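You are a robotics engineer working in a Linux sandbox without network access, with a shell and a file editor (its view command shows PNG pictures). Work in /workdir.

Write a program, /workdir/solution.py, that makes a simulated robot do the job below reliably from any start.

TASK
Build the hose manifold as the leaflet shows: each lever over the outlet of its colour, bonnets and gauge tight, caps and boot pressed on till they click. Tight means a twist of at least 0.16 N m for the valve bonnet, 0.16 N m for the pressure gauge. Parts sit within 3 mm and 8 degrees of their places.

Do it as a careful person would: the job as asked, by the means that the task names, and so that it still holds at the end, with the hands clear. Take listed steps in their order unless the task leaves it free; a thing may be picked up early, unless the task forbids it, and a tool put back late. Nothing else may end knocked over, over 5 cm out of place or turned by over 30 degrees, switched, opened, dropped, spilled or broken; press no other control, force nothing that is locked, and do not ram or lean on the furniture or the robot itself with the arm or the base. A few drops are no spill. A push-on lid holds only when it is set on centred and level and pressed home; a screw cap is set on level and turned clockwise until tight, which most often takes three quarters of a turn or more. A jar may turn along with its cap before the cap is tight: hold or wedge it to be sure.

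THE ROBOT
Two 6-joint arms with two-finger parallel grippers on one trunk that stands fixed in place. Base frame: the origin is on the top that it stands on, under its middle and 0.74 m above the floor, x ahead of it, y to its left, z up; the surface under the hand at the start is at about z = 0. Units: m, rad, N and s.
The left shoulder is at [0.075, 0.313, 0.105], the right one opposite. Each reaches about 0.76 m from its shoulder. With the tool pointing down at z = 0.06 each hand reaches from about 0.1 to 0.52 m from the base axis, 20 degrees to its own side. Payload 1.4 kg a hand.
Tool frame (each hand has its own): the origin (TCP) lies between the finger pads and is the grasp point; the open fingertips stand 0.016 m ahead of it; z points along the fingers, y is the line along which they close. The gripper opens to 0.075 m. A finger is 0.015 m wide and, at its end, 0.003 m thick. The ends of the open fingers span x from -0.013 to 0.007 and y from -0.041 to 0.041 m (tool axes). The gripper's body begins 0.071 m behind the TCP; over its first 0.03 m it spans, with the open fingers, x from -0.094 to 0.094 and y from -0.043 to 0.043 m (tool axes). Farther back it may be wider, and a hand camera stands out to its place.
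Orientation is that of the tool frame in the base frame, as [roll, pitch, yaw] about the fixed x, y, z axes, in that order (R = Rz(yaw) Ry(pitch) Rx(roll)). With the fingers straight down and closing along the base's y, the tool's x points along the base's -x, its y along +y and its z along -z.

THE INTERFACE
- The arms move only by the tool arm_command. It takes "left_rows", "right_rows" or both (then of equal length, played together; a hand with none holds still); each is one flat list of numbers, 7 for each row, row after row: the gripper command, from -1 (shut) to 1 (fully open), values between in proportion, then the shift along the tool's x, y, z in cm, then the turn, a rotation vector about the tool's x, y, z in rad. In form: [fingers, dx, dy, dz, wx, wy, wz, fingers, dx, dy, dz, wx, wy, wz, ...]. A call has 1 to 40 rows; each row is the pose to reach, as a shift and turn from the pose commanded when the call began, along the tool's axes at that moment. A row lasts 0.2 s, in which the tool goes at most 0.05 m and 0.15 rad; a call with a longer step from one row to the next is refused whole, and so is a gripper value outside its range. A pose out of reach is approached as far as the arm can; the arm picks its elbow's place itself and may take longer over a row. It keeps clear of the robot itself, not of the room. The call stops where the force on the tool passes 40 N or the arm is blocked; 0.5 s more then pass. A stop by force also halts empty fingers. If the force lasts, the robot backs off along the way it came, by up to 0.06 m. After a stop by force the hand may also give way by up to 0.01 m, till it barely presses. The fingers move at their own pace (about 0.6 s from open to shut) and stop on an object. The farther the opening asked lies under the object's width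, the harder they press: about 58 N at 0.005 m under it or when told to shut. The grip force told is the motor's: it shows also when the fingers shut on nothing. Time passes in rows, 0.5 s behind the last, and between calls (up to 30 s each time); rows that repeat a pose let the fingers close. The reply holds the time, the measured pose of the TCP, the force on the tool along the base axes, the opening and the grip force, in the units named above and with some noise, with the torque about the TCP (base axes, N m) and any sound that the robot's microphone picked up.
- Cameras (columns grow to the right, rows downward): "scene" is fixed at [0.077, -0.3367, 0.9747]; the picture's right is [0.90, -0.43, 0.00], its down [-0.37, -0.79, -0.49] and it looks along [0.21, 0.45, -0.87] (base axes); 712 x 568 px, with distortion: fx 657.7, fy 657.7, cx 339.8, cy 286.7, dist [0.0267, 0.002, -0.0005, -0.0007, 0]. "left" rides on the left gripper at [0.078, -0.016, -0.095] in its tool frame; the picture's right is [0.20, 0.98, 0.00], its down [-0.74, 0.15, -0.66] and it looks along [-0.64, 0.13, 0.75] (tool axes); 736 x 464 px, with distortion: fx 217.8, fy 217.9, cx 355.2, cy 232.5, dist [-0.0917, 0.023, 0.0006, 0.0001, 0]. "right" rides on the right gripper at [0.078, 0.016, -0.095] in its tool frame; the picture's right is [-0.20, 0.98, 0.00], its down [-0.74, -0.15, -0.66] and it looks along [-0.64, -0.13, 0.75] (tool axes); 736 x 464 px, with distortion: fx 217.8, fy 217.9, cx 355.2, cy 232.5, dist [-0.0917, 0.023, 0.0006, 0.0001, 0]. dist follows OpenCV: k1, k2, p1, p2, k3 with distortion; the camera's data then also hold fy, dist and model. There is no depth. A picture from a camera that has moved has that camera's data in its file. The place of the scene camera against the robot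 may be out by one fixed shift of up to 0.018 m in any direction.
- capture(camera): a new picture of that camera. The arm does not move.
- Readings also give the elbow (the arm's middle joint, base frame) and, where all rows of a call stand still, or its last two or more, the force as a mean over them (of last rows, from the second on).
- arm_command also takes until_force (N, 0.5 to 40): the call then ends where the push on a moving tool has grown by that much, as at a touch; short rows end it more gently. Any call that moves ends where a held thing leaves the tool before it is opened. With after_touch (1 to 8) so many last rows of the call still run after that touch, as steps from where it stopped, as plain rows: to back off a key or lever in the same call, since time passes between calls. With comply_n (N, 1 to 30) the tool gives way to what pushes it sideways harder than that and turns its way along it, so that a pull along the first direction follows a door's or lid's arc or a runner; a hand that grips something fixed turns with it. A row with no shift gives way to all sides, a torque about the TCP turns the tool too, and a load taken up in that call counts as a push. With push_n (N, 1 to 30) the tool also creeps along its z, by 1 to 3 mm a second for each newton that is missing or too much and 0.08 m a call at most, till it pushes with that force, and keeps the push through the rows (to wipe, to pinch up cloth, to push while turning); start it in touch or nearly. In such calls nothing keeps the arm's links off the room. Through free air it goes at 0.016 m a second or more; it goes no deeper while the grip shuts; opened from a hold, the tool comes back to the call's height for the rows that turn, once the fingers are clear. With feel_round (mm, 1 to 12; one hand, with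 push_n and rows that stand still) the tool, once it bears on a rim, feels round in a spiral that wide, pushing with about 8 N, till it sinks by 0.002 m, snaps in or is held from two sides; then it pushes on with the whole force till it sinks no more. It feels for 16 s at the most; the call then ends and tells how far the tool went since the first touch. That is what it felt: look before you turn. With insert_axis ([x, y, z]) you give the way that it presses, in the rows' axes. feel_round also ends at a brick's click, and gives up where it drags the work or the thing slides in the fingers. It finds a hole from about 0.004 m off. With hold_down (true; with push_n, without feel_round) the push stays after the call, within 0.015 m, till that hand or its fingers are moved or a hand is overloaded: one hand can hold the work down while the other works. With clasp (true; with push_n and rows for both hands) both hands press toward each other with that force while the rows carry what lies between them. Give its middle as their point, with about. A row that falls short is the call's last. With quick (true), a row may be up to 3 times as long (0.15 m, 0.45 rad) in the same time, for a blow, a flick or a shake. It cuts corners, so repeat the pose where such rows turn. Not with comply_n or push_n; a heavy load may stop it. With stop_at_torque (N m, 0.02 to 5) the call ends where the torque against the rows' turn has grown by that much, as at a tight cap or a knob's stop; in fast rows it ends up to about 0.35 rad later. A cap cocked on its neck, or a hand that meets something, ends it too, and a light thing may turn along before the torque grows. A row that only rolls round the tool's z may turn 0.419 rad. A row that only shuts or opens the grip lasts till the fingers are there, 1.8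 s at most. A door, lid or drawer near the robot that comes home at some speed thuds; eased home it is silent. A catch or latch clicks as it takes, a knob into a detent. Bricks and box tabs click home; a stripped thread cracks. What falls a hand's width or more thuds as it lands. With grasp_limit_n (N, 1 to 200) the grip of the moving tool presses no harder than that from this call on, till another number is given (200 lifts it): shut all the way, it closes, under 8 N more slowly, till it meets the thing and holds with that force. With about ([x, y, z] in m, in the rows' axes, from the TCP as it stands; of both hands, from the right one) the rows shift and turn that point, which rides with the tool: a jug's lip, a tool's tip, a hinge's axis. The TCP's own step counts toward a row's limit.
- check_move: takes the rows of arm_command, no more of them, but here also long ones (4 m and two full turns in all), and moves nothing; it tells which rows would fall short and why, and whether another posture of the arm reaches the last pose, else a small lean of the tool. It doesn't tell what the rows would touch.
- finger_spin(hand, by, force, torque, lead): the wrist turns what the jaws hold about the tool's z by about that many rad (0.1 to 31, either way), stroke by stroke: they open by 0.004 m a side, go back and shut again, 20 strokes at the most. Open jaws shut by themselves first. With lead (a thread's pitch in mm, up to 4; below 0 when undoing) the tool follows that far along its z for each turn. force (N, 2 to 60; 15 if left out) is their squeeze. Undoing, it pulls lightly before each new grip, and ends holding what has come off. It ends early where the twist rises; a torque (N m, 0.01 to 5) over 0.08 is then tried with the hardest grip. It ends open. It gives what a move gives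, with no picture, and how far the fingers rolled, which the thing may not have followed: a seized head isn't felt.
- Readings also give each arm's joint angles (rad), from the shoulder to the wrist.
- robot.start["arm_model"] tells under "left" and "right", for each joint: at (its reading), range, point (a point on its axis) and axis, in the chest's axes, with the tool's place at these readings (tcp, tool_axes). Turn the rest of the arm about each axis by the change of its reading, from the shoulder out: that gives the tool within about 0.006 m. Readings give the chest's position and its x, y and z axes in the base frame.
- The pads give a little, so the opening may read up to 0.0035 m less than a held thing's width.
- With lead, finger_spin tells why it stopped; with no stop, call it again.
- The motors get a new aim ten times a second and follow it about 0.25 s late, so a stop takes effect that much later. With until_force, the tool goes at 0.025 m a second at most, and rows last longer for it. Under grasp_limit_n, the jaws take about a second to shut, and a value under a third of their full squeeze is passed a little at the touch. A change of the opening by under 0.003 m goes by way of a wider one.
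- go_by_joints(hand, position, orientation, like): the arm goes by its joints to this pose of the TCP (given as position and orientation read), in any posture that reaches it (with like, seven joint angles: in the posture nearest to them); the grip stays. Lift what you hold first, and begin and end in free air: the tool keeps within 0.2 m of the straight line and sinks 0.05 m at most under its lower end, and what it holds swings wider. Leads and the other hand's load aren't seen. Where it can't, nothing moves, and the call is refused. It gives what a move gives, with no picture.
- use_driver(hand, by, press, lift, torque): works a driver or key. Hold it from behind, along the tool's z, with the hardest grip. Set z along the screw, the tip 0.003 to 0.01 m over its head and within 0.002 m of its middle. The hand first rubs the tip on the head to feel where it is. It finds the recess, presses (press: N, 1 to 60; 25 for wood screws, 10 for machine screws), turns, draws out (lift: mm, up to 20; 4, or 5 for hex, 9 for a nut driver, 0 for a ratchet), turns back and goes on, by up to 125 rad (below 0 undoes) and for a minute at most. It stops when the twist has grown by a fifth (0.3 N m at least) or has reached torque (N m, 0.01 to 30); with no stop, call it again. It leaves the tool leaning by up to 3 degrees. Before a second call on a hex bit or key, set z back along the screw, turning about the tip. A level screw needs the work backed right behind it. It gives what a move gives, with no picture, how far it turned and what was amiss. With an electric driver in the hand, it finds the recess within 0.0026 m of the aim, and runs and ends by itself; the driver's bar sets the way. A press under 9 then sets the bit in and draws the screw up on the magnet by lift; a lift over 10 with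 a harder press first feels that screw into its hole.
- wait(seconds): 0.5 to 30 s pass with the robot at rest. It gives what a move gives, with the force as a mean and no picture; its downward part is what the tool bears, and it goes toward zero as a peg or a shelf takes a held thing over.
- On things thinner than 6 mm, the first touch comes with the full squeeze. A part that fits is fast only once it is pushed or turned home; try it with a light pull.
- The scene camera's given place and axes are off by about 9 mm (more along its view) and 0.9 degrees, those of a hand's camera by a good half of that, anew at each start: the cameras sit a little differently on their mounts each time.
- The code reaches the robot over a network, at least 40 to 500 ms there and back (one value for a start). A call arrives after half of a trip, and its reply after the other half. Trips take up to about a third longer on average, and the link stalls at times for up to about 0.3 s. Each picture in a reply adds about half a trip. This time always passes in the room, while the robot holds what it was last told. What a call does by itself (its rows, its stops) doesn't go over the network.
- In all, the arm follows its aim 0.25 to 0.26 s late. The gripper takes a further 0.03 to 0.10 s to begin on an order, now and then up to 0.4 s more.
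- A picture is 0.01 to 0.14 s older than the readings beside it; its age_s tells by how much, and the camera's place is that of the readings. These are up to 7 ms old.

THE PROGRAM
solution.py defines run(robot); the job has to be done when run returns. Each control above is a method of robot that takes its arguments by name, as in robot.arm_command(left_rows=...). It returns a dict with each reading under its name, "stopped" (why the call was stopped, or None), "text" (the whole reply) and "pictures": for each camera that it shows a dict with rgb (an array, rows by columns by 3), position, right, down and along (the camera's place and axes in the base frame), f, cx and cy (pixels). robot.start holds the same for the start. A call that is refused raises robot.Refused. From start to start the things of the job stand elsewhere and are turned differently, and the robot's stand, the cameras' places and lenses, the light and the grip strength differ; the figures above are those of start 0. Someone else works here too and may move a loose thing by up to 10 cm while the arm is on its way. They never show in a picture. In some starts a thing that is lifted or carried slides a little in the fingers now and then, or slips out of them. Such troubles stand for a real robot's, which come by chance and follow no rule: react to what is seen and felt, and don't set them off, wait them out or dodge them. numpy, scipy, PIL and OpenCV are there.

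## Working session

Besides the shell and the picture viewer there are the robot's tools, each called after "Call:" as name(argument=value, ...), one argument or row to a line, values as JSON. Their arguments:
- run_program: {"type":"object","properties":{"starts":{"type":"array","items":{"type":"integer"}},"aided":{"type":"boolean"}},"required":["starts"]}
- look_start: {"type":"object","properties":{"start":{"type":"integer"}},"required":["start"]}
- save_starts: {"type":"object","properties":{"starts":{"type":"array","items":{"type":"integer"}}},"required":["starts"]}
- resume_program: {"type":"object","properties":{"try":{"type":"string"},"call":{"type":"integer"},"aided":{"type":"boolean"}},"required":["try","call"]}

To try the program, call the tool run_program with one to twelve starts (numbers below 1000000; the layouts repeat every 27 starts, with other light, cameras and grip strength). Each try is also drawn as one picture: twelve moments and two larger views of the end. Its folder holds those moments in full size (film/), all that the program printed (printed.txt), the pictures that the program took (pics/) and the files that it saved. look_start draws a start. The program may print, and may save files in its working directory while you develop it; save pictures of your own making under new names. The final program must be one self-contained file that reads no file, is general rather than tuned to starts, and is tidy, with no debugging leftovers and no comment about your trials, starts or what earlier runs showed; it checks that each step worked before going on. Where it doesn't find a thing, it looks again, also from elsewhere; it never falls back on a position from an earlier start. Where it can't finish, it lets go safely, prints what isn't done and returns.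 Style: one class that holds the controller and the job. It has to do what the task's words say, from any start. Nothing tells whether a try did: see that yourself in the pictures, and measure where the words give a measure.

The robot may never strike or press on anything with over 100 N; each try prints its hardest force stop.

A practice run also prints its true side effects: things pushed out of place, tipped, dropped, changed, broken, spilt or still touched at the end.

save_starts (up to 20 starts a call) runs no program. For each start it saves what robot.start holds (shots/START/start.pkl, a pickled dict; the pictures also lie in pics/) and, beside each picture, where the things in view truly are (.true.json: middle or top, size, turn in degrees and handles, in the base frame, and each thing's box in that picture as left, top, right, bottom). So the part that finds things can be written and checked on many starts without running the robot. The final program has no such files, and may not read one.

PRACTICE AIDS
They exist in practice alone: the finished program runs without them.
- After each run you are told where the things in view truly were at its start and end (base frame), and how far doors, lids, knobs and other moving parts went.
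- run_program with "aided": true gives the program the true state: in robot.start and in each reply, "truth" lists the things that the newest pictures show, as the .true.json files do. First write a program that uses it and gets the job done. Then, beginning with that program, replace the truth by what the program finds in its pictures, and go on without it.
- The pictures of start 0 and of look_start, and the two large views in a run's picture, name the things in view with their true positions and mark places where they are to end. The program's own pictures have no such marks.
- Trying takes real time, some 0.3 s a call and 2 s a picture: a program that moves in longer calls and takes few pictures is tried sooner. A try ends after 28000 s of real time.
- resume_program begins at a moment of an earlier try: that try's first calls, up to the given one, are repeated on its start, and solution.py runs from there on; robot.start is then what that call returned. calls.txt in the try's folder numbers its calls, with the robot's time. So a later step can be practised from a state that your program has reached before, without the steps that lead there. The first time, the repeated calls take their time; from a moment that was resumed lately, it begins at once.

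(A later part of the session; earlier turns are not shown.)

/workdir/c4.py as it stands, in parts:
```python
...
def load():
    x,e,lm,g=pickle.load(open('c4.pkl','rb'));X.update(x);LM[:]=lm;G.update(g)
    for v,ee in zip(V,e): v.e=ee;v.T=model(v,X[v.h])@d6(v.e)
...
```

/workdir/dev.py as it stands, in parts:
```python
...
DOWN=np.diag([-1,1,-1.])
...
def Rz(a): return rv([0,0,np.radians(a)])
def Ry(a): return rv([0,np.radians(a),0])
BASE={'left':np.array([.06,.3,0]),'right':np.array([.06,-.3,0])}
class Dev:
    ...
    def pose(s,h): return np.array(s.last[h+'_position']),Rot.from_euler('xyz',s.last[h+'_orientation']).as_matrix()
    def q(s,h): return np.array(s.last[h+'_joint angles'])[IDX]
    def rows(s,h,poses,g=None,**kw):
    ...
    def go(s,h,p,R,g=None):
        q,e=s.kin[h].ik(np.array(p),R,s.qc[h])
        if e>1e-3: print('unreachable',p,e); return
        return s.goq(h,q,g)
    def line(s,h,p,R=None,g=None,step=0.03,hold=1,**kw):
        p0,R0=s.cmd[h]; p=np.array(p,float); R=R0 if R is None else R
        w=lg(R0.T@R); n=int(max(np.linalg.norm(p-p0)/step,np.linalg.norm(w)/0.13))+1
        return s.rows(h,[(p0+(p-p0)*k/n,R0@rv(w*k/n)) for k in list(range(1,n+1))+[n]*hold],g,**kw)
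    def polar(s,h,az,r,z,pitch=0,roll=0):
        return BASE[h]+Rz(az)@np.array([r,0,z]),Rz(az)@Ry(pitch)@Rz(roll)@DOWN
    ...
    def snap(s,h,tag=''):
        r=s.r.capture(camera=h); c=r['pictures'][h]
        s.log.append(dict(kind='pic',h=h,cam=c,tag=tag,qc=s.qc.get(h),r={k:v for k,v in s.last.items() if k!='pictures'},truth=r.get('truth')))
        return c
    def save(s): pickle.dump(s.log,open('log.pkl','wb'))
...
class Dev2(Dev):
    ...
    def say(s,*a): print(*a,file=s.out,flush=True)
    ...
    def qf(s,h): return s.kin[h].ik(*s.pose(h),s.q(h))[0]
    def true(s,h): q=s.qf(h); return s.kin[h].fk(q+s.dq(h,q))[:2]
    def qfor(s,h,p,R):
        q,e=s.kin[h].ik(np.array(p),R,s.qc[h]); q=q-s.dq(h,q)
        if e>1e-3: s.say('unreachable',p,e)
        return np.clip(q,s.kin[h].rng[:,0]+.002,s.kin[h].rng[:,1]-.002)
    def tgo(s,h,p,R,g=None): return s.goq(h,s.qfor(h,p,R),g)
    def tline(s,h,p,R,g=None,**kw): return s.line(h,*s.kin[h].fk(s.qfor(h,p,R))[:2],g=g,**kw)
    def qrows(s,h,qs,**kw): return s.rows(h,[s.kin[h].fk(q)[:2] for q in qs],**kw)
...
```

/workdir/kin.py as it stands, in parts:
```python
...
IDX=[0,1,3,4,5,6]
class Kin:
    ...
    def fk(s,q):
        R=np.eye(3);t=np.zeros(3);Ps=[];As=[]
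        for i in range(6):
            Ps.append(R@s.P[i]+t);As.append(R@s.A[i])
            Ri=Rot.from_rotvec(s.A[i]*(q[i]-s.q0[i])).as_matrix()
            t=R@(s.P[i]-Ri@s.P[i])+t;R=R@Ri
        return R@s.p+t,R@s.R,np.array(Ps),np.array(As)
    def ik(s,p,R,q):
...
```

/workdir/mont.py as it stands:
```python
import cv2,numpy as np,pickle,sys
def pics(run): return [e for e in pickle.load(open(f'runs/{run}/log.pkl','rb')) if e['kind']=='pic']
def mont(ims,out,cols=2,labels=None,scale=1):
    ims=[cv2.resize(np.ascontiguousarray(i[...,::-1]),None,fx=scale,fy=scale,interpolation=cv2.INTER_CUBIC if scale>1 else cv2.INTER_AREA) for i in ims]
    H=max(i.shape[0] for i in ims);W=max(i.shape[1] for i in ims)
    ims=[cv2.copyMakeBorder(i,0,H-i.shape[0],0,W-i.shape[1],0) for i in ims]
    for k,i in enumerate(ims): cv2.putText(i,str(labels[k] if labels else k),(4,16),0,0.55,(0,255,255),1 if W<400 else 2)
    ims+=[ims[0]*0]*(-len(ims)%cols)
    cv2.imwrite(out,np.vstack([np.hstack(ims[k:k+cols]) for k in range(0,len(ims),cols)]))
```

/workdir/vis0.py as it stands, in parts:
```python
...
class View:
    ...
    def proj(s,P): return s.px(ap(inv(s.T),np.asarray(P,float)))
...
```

```bash
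cd /workdir; cat > k2.py <<'E'
from dev import *
st=pickle.load(open('shots/0/start.pkl','rb'));k=Kin(st['arm_model']['left'],np.array([0.0001,0,0.1051]))
L=[e for r in ('007_start0',) for e in pickle.load(open(f'runs/{r}/log.pkl','rb')) if e['kind']=='move' and e['h']=='left']
for e in L[-24:]:
    r=e['r'];q=np.array(r['left_joint angles'])[IDX];p,R,Ps,As=k.fk(q)
    print((np.cross(As,p-Ps)@r['left_wrist_force']+As@r['left_torque']).round(2),((q-e['qc'])*1000).round(),(e['cmd'][0]*1000).round(1),r['left_position'])
E
python3 k2.py | tr -s ' '
```

```text
[-0.13 -0. -1.16 -1.09 0.09 0.03] [-6. 18. -1. -0. 2. 5.] [346.2 208.2 128.6] [0.347, 0.2098, 0.1232]
[ 0.24 -0.21 -1.9 -1.51 -0.2 0.14] [ 5. 16. -5. 3. -0. 11.] [339.4 255.5 127.9] [0.3401, 0.2534, 0.1248]
[ 0.16 -0.43 -1.99 -1.4 -0.09 0.12] [ 8. 23. -16. 12. 4. 8.] [338.3 257.7 128.2] [0.3395, 0.2555, 0.1257]
[ 0.19 -0.44 -1.73 -1.16 -0.05 -0.03] [-1. 22. -8. 9. -3. -7.] [338.9 255.2 129.1] [0.3388, 0.2551, 0.1255]
[ 0.34 0.52 0.34 -0.11 -0.11 0.01] [ 6. 22. 15. 3. 7. -3.] [342.8 256. 134.2] [0.3389, 0.2559, 0.1256]
[-0.23 0.67 0.46 -0.17 0.14 -0.04] [-3. 22. 13. 6. -3. -3.] [342.5 253.3 134.2] [0.339, 0.2546, 0.1257]
[-0.56 1.25 2.78 2.21 0.12 0.01] [ -2. -28. 29. 2. -0. 15.] [445.3 171.3 131.3] [0.4386, 0.1737, 0.135]
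[ 0.26 -0.95 -1.19 -0.54 -0.1 0.07] [ -2. -15. -10. 22. -0. 10.] [445.8 171.1 73.4] [0.4436, 0.1724, 0.0814]
[ 0. -1.67 -1.86 -0.72 0.02 0.04] [ -3. -15. -8. 12. 2. 8.] [445.8 171.1 73.4] [0.446, 0.1722, 0.0814]
[-0.62 -2.53 -3.51 -1.78 0.1 -0.01] [ -9. -9. -19. -19. 0. 2.] [435. 171.3 73.4] [0.4451, 0.1714, 0.0812]
[-1.07 -2.2 -3.57 -2.05 0.09 -0.1 ] [-16. -2. -27. -48. -1. -7.] [424.1 171.4 73.4] [0.4441, 0.171, 0.0814]
[-1.73 -1.85 -3.9 -2.59 0.14 -0.14] [-23. 8. -35. -76. 0. -15.] [413.2 171.6 73.4] [0.4424, 0.1713, 0.0807]
[-2.08 -1.31 -3.72 -2.72 0.2 -0.28] [ -30. 13. -40. -107. 3. -23.] [402.3 171.8 73.3] [0.4416, 0.171, 0.0807]
[-2.63 -1.01 -3.92 -3.06 0.38 -0.34] [ -36. 13. -36. -153. 8. -32.] [391.4 171.9 73.3] [0.4407, 0.1708, 0.0805]
[-2.93 -0.33 -3.94 -3.42 0.5 -0.36] [ -41. 17. -32. -197. 22. -34.] [380.5 172.1 73.3] [0.4395, 0.1704, 0.0807]
[-2.4 2.37 1.75 0.06 0.55 -0.24] [ -30. -4. 17. -213. 27. -22.] [390.3 171.9 79.3] [0.44, 0.1708, 0.0808]
[-2.36 4. 2.63 -0.12 0.35 -0.15] [ -30. 11. 19. -215. 27. -21.] [390.3 172. 85.4] [0.4401, 0.1707, 0.0813]
[-2.44 4.7 3.57 0.34 0.39 -0.15] [ -30. 20. 28. -226. 29. -19.] [390.3 172. 91.4] [0.4402, 0.1707, 0.0816]
[-2.94 5.96 4.22 0.17 0.56 -0.2 ] [ -30. 29. 36. -237. 29. -17.] [390.3 172. 97.4] [0.4403, 0.171, 0.0819]
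[-2.71 6.52 4.59 0.21 0.51 -0.14] [ -30. 42. 37. -238. 29. -15.] [390.2 172. 103.4] [0.4405, 0.171, 0.0823]
[-2.73 7.52 5.36 0.3 0.49 -0.13] [ -30. 49. 52. -254. 31. -15.] [390.2 172. 109.4] [0.4404, 0.1709, 0.0825]
[-2.1 -1.15 -3.82 -2.86 0.37 -0.21] [ -30. 16. -39. -152. 31. -15.] [390.4 171.9 73.3] [0.4402, 0.1706, 0.0808]
[-0.02 -0.42 -1.54 -1.21 0.14 -0.07] [ -4. 16. -13. -9. 11. -10.] [390.4 171.9 73.3] [0.3967, 0.1737, 0.071]
[-0.25 0.98 0.85 0.07 0.16 -0.07] [ -3. 19. 10. -12. 11. -5.] [390. 172.1 141.4] [0.3926, 0.1744, 0.1326]
```

```bash
cd /workdir; python3 -c "
from mont import *; from vis0 import *
s=pickle.load(open('shots/2/start.pkl','rb'));v=View(s['pictures']['scene'])
T=pose(s['left_position'],Rot.from_euler('xyz',s['left_orientation']).as_matrix())
im=cv2.resize((255*(v.rgb/255.)**0.6).astype(np.uint8),None,fx=4,fy=4,interpolation=cv2.INTER_CUBIC)
for x in range(-40,101,20):
  for z in range(-160,21,20):
    u=v.proj(ap(T,np.array([x,37.5,z])/1000));cv2.circle(im,tuple(((u+.5)*4).astype(int)),4 if x==z==0 else 2,(255,0,255),-1)
cv2.imwrite('v/a.png',im[400:1140,780:1720,::-1])
"
```

```text
(no output)
```

View /workdir/v/a.png

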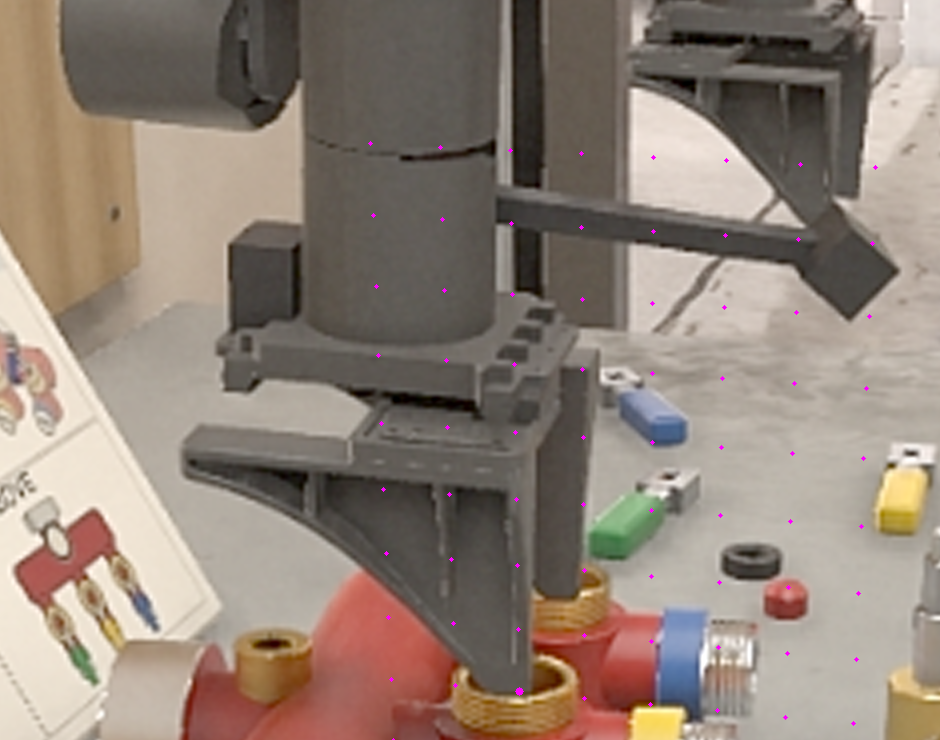

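```bash
cd /workdir; cat >> dev.py <<'E'
KP=np.array([80,80,80,10,10,10.])
class Dev3(Dev2):
    h='left'
    def tp(s,tip,az,tilt):
        R=Rz(az)@Ry(-tilt)@DOWN; return np.array(tip,float)-R@np.array([-0.001,0,0.016]),R
    def tip(s): p,R=s.true(s.h); return p+R@np.array([-0.001,0,0.016])
    def s2(s,tag=''):
        h=s.h;p,R=s.true(h);r=s.last
        s.say(tag,'t',r['time'],'tip',(s.tip()*1000).round(1),'az %.1f tilt %.1f lean %.1f'%(np.degrees(np.arctan2(-R[0,1],R[1,1])),np.degrees(np.arccos(-R[2,2])),np.degrees(R[2,1])),'lag',((s.qf(h)-s.qc[h])*1000).round(),'F',r[h+'_wrist_force'],'Mz',r[h+'_torque'][2],'w',r[h+'_width'],r[h+'_gripper_force'])
        ex=[l for l in r['text'].split('\n') if not l.startswith(('left_','right_','chest','time')) and 'joints allow' not in l]
        if ex or r['stopped']: s.say('    ',r['stopped'],ex)
    def fine(s,tip,az,tilt,n=3):
        h=s.h;q=s.qfor(h,*s.tp(tip,az,tilt));b=np.zeros(6)
        for it in range(n):
            err=q-s.qf(h); lag=s.qc[h]-s.qf(h)
            ff=W*np.clip(err/.002,-1,1)*0.9
            if it: ff=np.where((np.sign(err)==np.sign(lag))&(abs(err)>.002),lag,ff)
            s.qrows(h,[q+ff]*2)
    def to(s,tip,az,tilt,g=None,**kw): return s.tline(s.h,*s.tp(tip,az,tilt),g=g,**kw)
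    def fly(s,tip,az,tilt,g=None): return s.tgo(s.h,*s.tp(tip,az,tilt),g=g)
    def grip(s,w,**kw): return s.rows(s.h,[tuple(s.cmd[s.h])]*3,g=np.clip(w/0.0375-1,-1,1),**kw)
    def azim(s,p): v=np.array(p[:2])-BASE[s.h][:2]; return np.degrees(np.arctan2(v[1],v[0]))
    def resync(s):
        h=s.h;r=s.last; s.last=s.r.go_by_joints(hand=h,position=r[h+'_position'],orientation=r[h+'_orientation']); s.cmd[h]=[np.array(r[h+'_position']),Rot.from_euler('xyz',r[h+'_orientation']).as_matrix()]; s.qc[h]=s.kin[h].ik(*s.cmd[h],s.q(h))[0]
    def down(s): return [float(x) for x in s.cmd[s.h][1].T@np.array([0,0,-1.])]
    def feel(s,push,fr):
        r=s.rows(s.h,[tuple(s.cmd[s.h])]*10,push_n=push,insert_axis=s.down(),**({'feel_round':fr} if fr else {})); s.s2('feel'); s.resync(); s.s2('resync')
    def pick(s,xy,z,az,tilt,w,top=0.06,**kw):
        s.fly([*xy,0.135],az,tilt,g=np.clip(w/0.0375-1,-1,1)); s.to([*xy,top],az,tilt); s.fine([*xy,top],az,tilt,1); s.to([*xy,z+.003],az,tilt); s.fine([*xy,z],az,tilt); s.s2('at'); s.snap(s.h,'at'); s.grip(0,**kw); s.s2('gripped'); s.snap(s.h,'gripped')
E
cat > solution.py <<'E'
import sys; sys.path.insert(0,'/workdir')
from dev import *
def run(robot):
    d=Dev3(robot); h='left'
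    try:
        S=np.array([.4452,.1712])+Rz(3.4)[:2,1]*0.0926
        d.go(h,*d.polar(h,50,0.27,0.17,-10))
        P=[0.176,0.573]
        d.pick(P,0.074,69,22,0.04,top=0.11)
        d.to([*P,0.165],69,22); d.s2('up'); d.snap(h,'held')
        d.fly([*S,0.16],3.4,22); d.fine([*S,0.151],3.4,22); d.s2('over'); d.snap(h,'over')
        for z in (146,142,138,130,120,110,100,90,84,80,76):
            d.to([*S,z/1000],3.4,22); d.s2(z)
            if z in (142,110): d.snap(h,z)
        d.snap(h,'in'); d.to([*S,0.083],3.4,22); d.grip(0.03); d.to([*S,0.135],3.4,22); d.snap(h,'out')
        P=[0.318,0.483]; az=d.azim(P)
        d.pick(P,0.004,az,22,0.06)
        d.to([*P,0.135],az,22); d.snap(h,'held')
        d.fly([*S,0.135],-5,22); d.fine([*S,0.122],-5,22); d.s2('over'); d.snap(h,'over')
        for z in (116,112,108,104,100,96,92,88,84,80):
            d.to([*S,z/1000],-5,22); d.s2(z)
            if z in (104,88): d.snap(h,z)
        d.grip(0.045); d.snap(h,'in'); d.to([*S,0.135],-5,22); d.snap(h,'out')
    finally: d.save()
E
```

```text
(no output)
```

Call:
run_program(
  starts=[0],
)

```text
start 0: the program ran to its end; ended at 74 s after 69 calls; force stops 0; side effects: none; picture: runs/008_start0/film.png
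truly, at the start (base frame, m): manifold body middle [0.476, 0.174, 0.04], turned -87.0 degrees; valve plug middle [0.176, 0.573, 0.052], turned 69.0 degrees; gland ring middle [0.437, 0.579, 0.007], turned 124.0 degrees; spacer collar middle [0.436, -0.189, 0.005], turned -149.0 degrees; valve lever middle [0.222, -0.122, 0.008], turned -69.0 degrees; valve plug middle [0.251, 0.652, 0.052], turned -1.0 degrees; gland ring middle [0.318, 0.483, 0.007], turned 70.0 degrees; spacer collar middle [0.248, -0.268, 0.005], turned -165.0 degrees; valve lever middle [0.521, -0.196, 0.008], turned 142.0 degrees; valve plug middle [0.598, 0.52, 0.052], turned -126.0 degrees; gland ring middle [0.548, 0.399, 0.007], turned 88.0 degrees; spacer collar middle [0.222, -0.209, 0.005], turned 43.0 degrees; valve lever middle [0.358, -0.106, 0.008], turned 10.0 degrees; valve bonnet middle [0.24, 0.378, 0.011], turned 92.0 degrees; stem cap middle [0.226, 0.185, 0.007], turned -16.0 degrees; valve bonnet middle [0.474, 0.449, 0.011], turned 129.0 degrees
truly, at the end (base frame, m): manifold body middle [0.476, 0.174, 0.04], turned -87.0 degrees; valve plug middle [0.481, 0.269, 0.088], turned -87.0 degrees; gland ring middle [0.437, 0.579, 0.007], turned 124.0 degrees; spacer collar middle [0.436, -0.189, 0.005], turned -149.0 degrees; valve lever middle [0.222, -0.122, 0.008], turned -69.0 degrees; valve plug middle [0.251, 0.652, 0.052], turned -1.0 degrees; gland ring middle [0.444, 0.265, 0.11], turned 29.0 degrees; spacer collar middle [0.248, -0.268, 0.005], turned -165.0 degrees; valve lever middle [0.521, -0.196, 0.008], turned 142.0 degrees; valve plug middle [0.598, 0.52, 0.052], turned -126.0 degrees; gland ring middle [0.548, 0.399, 0.007], turned 88.0 degrees; spacer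 collar middle [0.222, -0.209, 0.005], turned 43.0 degrees; valve lever middle [0.358, -0.106, 0.008], turned 10.0 degrees; valve bonnet middle [0.24, 0.378, 0.011], turned 92.0 degrees; stem cap middle [0.226, 0.185, 0.007], turned -16.0 degrees; valve bonnet middle [0.474, 0.449, 0.011], turned 129.0 degrees
```

```bash
cd /workdir; cat > sh.py <<'E'
from mont import *
import glob
r=sorted(glob.glob('runs/*'))[-1][5:] if sys.argv[1]=='-' else sys.argv[1]
P=pics(r); k=eval(sys.argv[2]) if len(sys.argv)>2 else range(len(P))
mont([P[i]['cam']['rgb'][90:310,250:470] for i in k],'v/a.png',5,[f"{i} {P[i]['tag']}" for i in k],1.35)
E
cat runs/008_start0/out.txt | tr -s ' '; python3 sh.py -
```

```text
at t 10.9 tip [174.7 573.8 73.1] az 69.2 tilt 21.9 lean 0.2 lag [ 5. 18. -4. -11. -11. 1.] F [2.1, 1.3, -0.8] Mz -0.05 w 0.04 0.1
gripped t 12.8 tip [174. 573.3 73.2] az 69.3 tilt 21.8 lean 0.3 lag [ 4. 18. -4. -8. -10. 1.] F [1.8, 0.5, -0.6] Mz -0.04 w 0.0131 58.1
up t 14.8 tip [175.8 571.8 160.4] az 69.1 tilt 21.4 lean 0.2 lag [ 3. 3. 14. -6. 4. 3.] F [-2.0, -4.2, -7.0] Mz 0.0 w 0.0131 57.6
over t 21.4 tip [436.9 264. 147.9] az 3.5 tilt 21.2 lean 0.2 lag [ 8. 12. 33. -3. 10. 10.] F [-4.8, -0.3, -6.7] Mz 0.06 w 0.0131 58.3
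146 t 22.8 tip [435.5 263.3 145.7] az 3.3 tilt 20.9 lean 0.2 lag [ 2. 4. -7. 23. 0. 1.] F [2.0, -0.7, 1.1] Mz 0.01 w 0.0131 57.8
142 t 23.9 tip [435.2 263.5 142.8] az 3.4 tilt 20.7 lean 0.3 lag [ 2. 7. -17. 34. 2. 1.] F [4.2, -1.0, 6.0] Mz -0.03 w 0.0131 58.7
138 t 25.3 tip [435. 264.1 142.9] az 3.4 tilt 21.3 lean 0.2 lag [ 1. -3. -18. 34. 1. -0.] F [4.7, -1.0, 6.3] Mz -0.01 w 0.0131 58.0
130 t 26.4 tip [433.7 264.1 142.5] az 3.4 tilt 22.1 lean -0.0 lag [ 1. -21. -24. 43. 0. 1.] F [-0.1, -1.0, 8.5] Mz 0.0 w 0.0131 58.4
120 t 27.5 tip [441.3 265.5 141.4] az 3.7 tilt 24.4 lean 0.4 lag [ 2. -28. -41. 30. 15. 0.] F [2.1, 0.5, 11.2] Mz 0.01 w 0.0128 58.1
110 t 28.6 tip [456.5 266.4 137.5] az 3.9 tilt 27.9 lean 0.0 lag [ -3. -31. -45. -27. 18. -3.] F [1.8, 0.4, 10.2] Mz -0.02 w 0.0128 57.5
100 t 30.0 tip [467. 267.1 131.9] az 4.1 tilt 30.2 lean 0.1 lag [ -3. -31. -48. -63. 26. -4.] F [2.7, 1.3, 8.6] Mz 0.0 w 0.0128 58.2
90 t 31.1 tip [475.2 266.9 126. ] az 4.1 tilt 32.0 lean -0.1 lag [ -4. -33. -50. -92. 29. -5.] F [2.7, 0.2, 7.5] Mz -0.01 w 0.0131 57.7
84 t 32.2 tip [478.4 266.6 123.3] az 4.1 tilt 32.7 lean -0.2 lag [ -3. -34. -58. -96. 30. -6.] F [4.0, 0.4, 9.7] Mz -0.02 w 0.0131 58.1
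80 t 33.3 tip [480.7 266.6 121.3] az 4.2 tilt 33.3 lean -0.2 lag [ -3. -35. -60. -102. 32. -4.] F [4.1, 0.7, 10.5] Mz -0.02 w 0.0131 57.7
76 t 34.4 tip [482.6 266.9 119.7] az 4.2 tilt 33.8 lean -0.2 lag [ -4. -38. -63. -106. 33. -6.] F [4.7, 0.7, 10.9] Mz -0.01 w 0.0131 58.2
at t 48.5 tip [317. 483.8 2.9] az 35.5 tilt 21.9 lean -0.1 lag [ 3. 11. 16. -11. 12. -16.] F [-0.8, -1.2, -3.3] Mz -0.06 w 0.0602 0.0
gripped t 50.2 tip [317.4 483.3 3.1] az 35.5 tilt 22.0 lean -0.3 lag [ 3. 10. 16. -12. 10. -14.] F [-0.8, -1.1, 1.0] Mz -0.02 w 0.0307 57.6
over t 58.3 tip [438.5 264.3 121. ] az -5.0 tilt 21.8 lean 0.0 lag [ -3. -13. 24. 2. 8. -9.] F [-5.7, 1.0, -3.6] Mz 0.0 w 0.0307 58.5
116 t 59.7 tip [439.5 264.7 119.8] az -4.9 tilt 22.0 lean 0.0 lag [ -2. -1. -14. 15. 0. -1.] F [2.1, -1.0, 2.6] Mz -0.01 w 0.0307 57.6
112 t 60.9 tip [440.4 264.7 117.6] az -4.9 tilt 22.2 lean 0.1 lag [ -2. -0. -21. 19. 1. -1.] F [1.8, -0.7, 3.0] Mz 0.04 w 0.0307 58.1
108 t 62.0 tip [439.1 264.7 112.7] az -4.9 tilt 21.9 lean 0.1 lag [ -2. -1. -18. 21. 0. -1.] F [2.9, -0.5, 2.6] Mz 0.0 w 0.0307 57.9
104 t 63.2 tip [440. 264.5 110.6] az -4.9 tilt 22.1 lean 0.1 lag [ -1. -1. -25. 25. 2. -1.] F [2.7, 0.0, 3.1] Mz -0.07 w 0.0307 57.9
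100 t 64.7 tip [439. 264.3 105.5] az -5.0 tilt 21.9 lean 0.1 lag [ -1. -2. -20. 24. 1. -2.] F [1.6, -0.6, 3.3] Mz -0.01 w 0.0307 57.8
96 t 65.9 tip [441.4 264.1 104.1] az -4.9 tilt 22.4 lean 0.0 lag [ -1. -2. -29. 23. 0. -0.] F [2.8, -0.3, 4.7] Mz 0.0 w 0.0307 57.5
92 t 67.0 tip [444.7 264.2 103.9] az -4.8 tilt 23.2 lean 0.2 lag [ -1. -4. -37. 19. 4. 0.] F [4.6, -0.4, 7.3] Mz 0.0 w 0.0307 58.1
88 t 68.1 tip [444.5 264.4 103.5] az -4.8 tilt 23.8 lean 0.2 lag [ -1. -15. -37. 20. 4. -0.] F [3.8, -1.2, 7.5] Mz -0.05 w 0.0307 57.9
84 t 69.5 tip [444.9 264.1 103.5] az -4.9 tilt 24.0 lean 0.2 lag [ -1. -19. -46. 29. 3. -1.] F [2.5, 0.0, 10.2] Mz 0.0 w 0.0307 57.9
80 t 70.6 tip [444.8 263.9 103.1] az -4.9 tilt 24.4 lean 0.2 lag [ -0. -28. -48. 33. 3. -1.] F [2.0, -0.4, 12.3] Mz -0.01 w 0.0307 58.7
```

View /workdir/v/a.png

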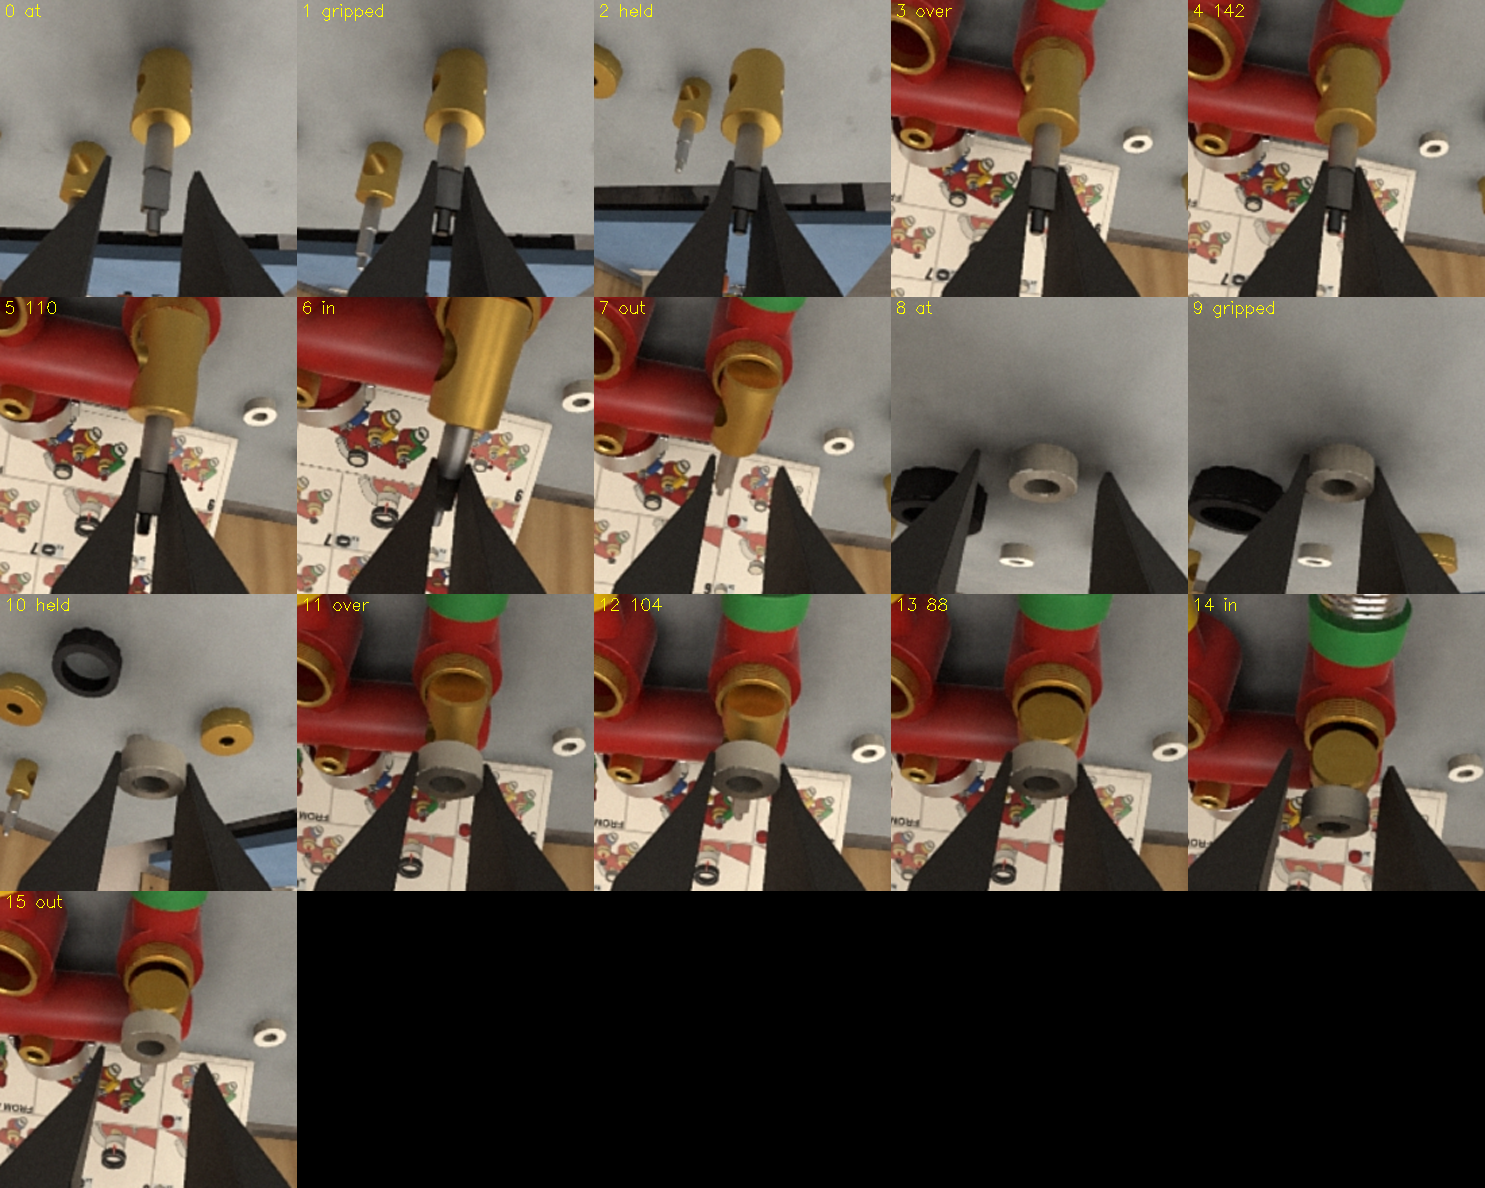

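```bash
cd /workdir; cat > solution.py <<'E'
import sys; sys.path.insert(0,'/workdir')
from dev import *
def run(robot):
    d=Dev3(robot); h='left'; rs=np.random.RandomState(1)
    try:
        d.go(h,*d.polar(h,50,0.27,0.17,-10))
        S=np.array([.44,.264]); d.fly([*S,0.13],-5,18); d.snap(h,'a')
        q=d.qfor(h,*d.tp([*S,0.115],-5,18)); qu=d.qfor(h,*d.tp([*S,0.13],-5,18)); d.say('dq for 15mm up',(qu-q)*1000)
        sg=np.array([1,-1,-1,1,1,1.])
        for n in (1,3):
            for k in range(5):
                a=q-sg*(W+.02); b=q+sg*W
                d.qrows(h,[a,a]+[a+(b-a)*(i+1)/n for i in range(n)])
                d.say('rep',n,((d.qf(h)-q)*1000).round(1),((d.pose(h)[0]-d.kin[h].fk(q)[0])*1000).round(1))
                if k==0: d.snap(h,'rep')
        sg=-sg
        for k in range(3):
            a=q-sg*(W+.02); b=q+sg*W; n=2
            d.qrows(h,[a,a]+[a+(b-a)*(i+1)/n for i in range(n)])
            d.say('rev',n,((d.qf(h)-q)*1000).round(1),((d.pose(h)[0]-d.kin[h].fk(q)[0])*1000).round(1)); d.snap(h,'rev')
        for k in range(90):
            q1=d.qf(h); sgn=np.where(abs(q1-q)>.015,np.sign(q-q1),rs.choice([-1,1],6))
            d.qrows(h,[q1+sgn*(W*0.7+rs.uniform(0,.018,6))]*(1 if k<45 else 2))
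            if k%6==0: d.snap(h,'rand')
    finally: d.save()
E
cat > f1.py <<'E'
from dev import *
import cv2,sys
st=pickle.load(open('shots/0/start.pkl','rb'));k=Kin(st['arm_model']['left'],np.array([0.0001,0,0.1051]))
L=[e for e in pickle.load(open('runs/009_start0/log.pkl','rb')) if e['kind']=='move'][-91:]
Q=np.array([k.ik(np.array(e['r']['left_position']),Rot.from_euler('xyz',e['r']['left_orientation']).as_matrix(),e['qc'])[0] for e in L]);C=np.array([e['qc'] for e in L])
im=np.full((700,1200,3),255,np.uint8)
for j in range(6):
    ox,oy=200+400*(j%3),175+350*(j//3)
    for t in range(-30,31,10): cv2.line(im,(ox+t*5,oy-160),(ox+t*5,oy+160),(0,0,0) if t==0 else (210,210,210));cv2.line(im,(ox-180,oy+t*5),(ox+180,oy+t*5),(0,0,0) if t==0 else (210,210,210))
    for i in range(1,len(L)): cv2.circle(im,(int(ox+(C[i,j]-Q[i-1,j])*5000),int(oy-(Q[i,j]-Q[i-1,j])*5000)),2,(0,0,255) if i<=45 else (255,0,0),-1)
cv2.imwrite('v/a.png',im)
E
```

```text
(no output)
```

Call:
run_program(
  starts=[0],
)

```text
start 0: the program ran to its end; ended at 122 s after 126 calls; force stops 0; side effects: none; picture: runs/009_start0/film.png
truly, at the start (base frame, m): manifold body middle [0.476, 0.174, 0.04], turned -87.0 degrees; valve plug middle [0.176, 0.573, 0.052], turned 69.0 degrees; gland ring middle [0.437, 0.579, 0.007], turned 124.0 degrees; spacer collar middle [0.436, -0.189, 0.005], turned -149.0 degrees; valve lever middle [0.222, -0.122, 0.008], turned -69.0 degrees; valve plug middle [0.251, 0.652, 0.052], turned -1.0 degrees; gland ring middle [0.318, 0.483, 0.007], turned 70.0 degrees; spacer collar middle [0.248, -0.268, 0.005], turned -165.0 degrees; valve lever middle [0.521, -0.196, 0.008], turned 142.0 degrees; valve plug middle [0.598,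 0.52, 0.052], turned -126.0 degrees; gland ring middle [0.548, 0.399, 0.007], turned 88.0 degrees; spacer collar middle [0.222, -0.209, 0.005], turned 43.0 degrees; valve lever middle [0.358, -0.106, 0.008], turned 10.0 degrees; valve bonnet middle [0.24, 0.378, 0.011], turned 92.0 degrees; stem cap middle [0.226, 0.185, 0.007], turned -16.0 degrees; valve bonnet middle [0.474, 0.449, 0.011], turned 129.0 degrees
truly, at the end (base frame, m): manifold body middle [0.476, 0.174, 0.04], turned -87.0 degrees; gland ring middle [0.437, 0.579, 0.007], turned 124.0 degrees; spacer collar middle [0.436, -0.189, 0.005], turned -149.0 degrees; valve lever middle [0.222, -0.122, 0.008], turned -69.0 degrees; gland ring middle [0.318, 0.483, 0.007], turned 70.0 degrees; spacer collar middle [0.248, -0.268, 0.005], turned -165.0 degrees; valve lever middle [0.521, -0.196, 0.008], turned 142.0 degrees; valve plug middle [0.598, 0.52, 0.052], turned -126.0 degrees; gland ring middle [0.548, 0.399, 0.007], turned 88.0 degrees; spacer collar middle [0.222, -0.209, 0.005], turned 43.0 degrees; valve lever middle [0.358, -0.106, 0.008], turned 10.0 degrees; valve bonnet middle [0.24, 0.378, 0.011], turned 92.0 degrees; stem cap middle [0.226, 0.185, 0.007], turned -16.0 degrees; valve bonnet middle [0.474, 0.449, 0.011], turned 129.0 degrees; stem cap middle [0.194, 0.034, 0.007], turned -19.0 degrees; valve bonnet middle [0.344, 0.61, 0.011], turned 46.0 degrees
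```

```bash
cd /workdir; cat runs/009_start0/out.txt | tr -s ' '; python3 f1.py
```

```text
dq for 15mm up [ 0.0001 4.8959 -65.9475 61.1015 0. 0.0001]
rep 1 [ -2.5 17.7 17.8 -16. -9.7 -6.5] [ 0.1 -0.4 -10.9]
rep 1 [ 1.6 9.4 21.3 -15. -6.9 -3.4] [-1.2 -1.5 -8.9]
rep 1 [ 4.8 20. -5.4 -0.9 -3.7 0.6] [ 1.7 -2.7 -5.6]
rep 1 [ 3.4 8.2 11. -3.6 -5. -3.6] [-1.6 -1.8 -5.9]
rep 1 [-3.1 4.4 18.9 -9.8 -7.1 -7. ] [-1.8 0.5 -6.6]
rep 3 [ 3.4 6.5 7.2 -1. -4.2 -0.8] [-1.4 -1.8 -4.3]
rep 3 [ 1. 12.4 5.5 -2.2 -4.2 -1.2] [-0.5 -1. -5.9]
rep 3 [ 1.8 12.1 -3.3 0. -5.6 1.5] [ 0.9 -1.8 -3.4]
rep 3 [ 0.7 12.8 -12.9 5.8 -4.6 -1.4] [ 1.8 -1.2 -1.1]
rep 3 [ 3.5 12.7 2. 0.9 -2.1 -0.7] [-0.5 -1.6 -5.1]
rev 2 [-1.9 -7.4 5. 2.1 4.2 4.7] [-1.7 1.4 1.2]
rev 2 [2.6 0.6 2.4 0.6 9.1 4.3] [-0.6 0.4 -0.8]
rev 2 [ 0.8 -2.1 1.3 2.4 9.4 5.4] [-0.8 1.1 0.4]
```

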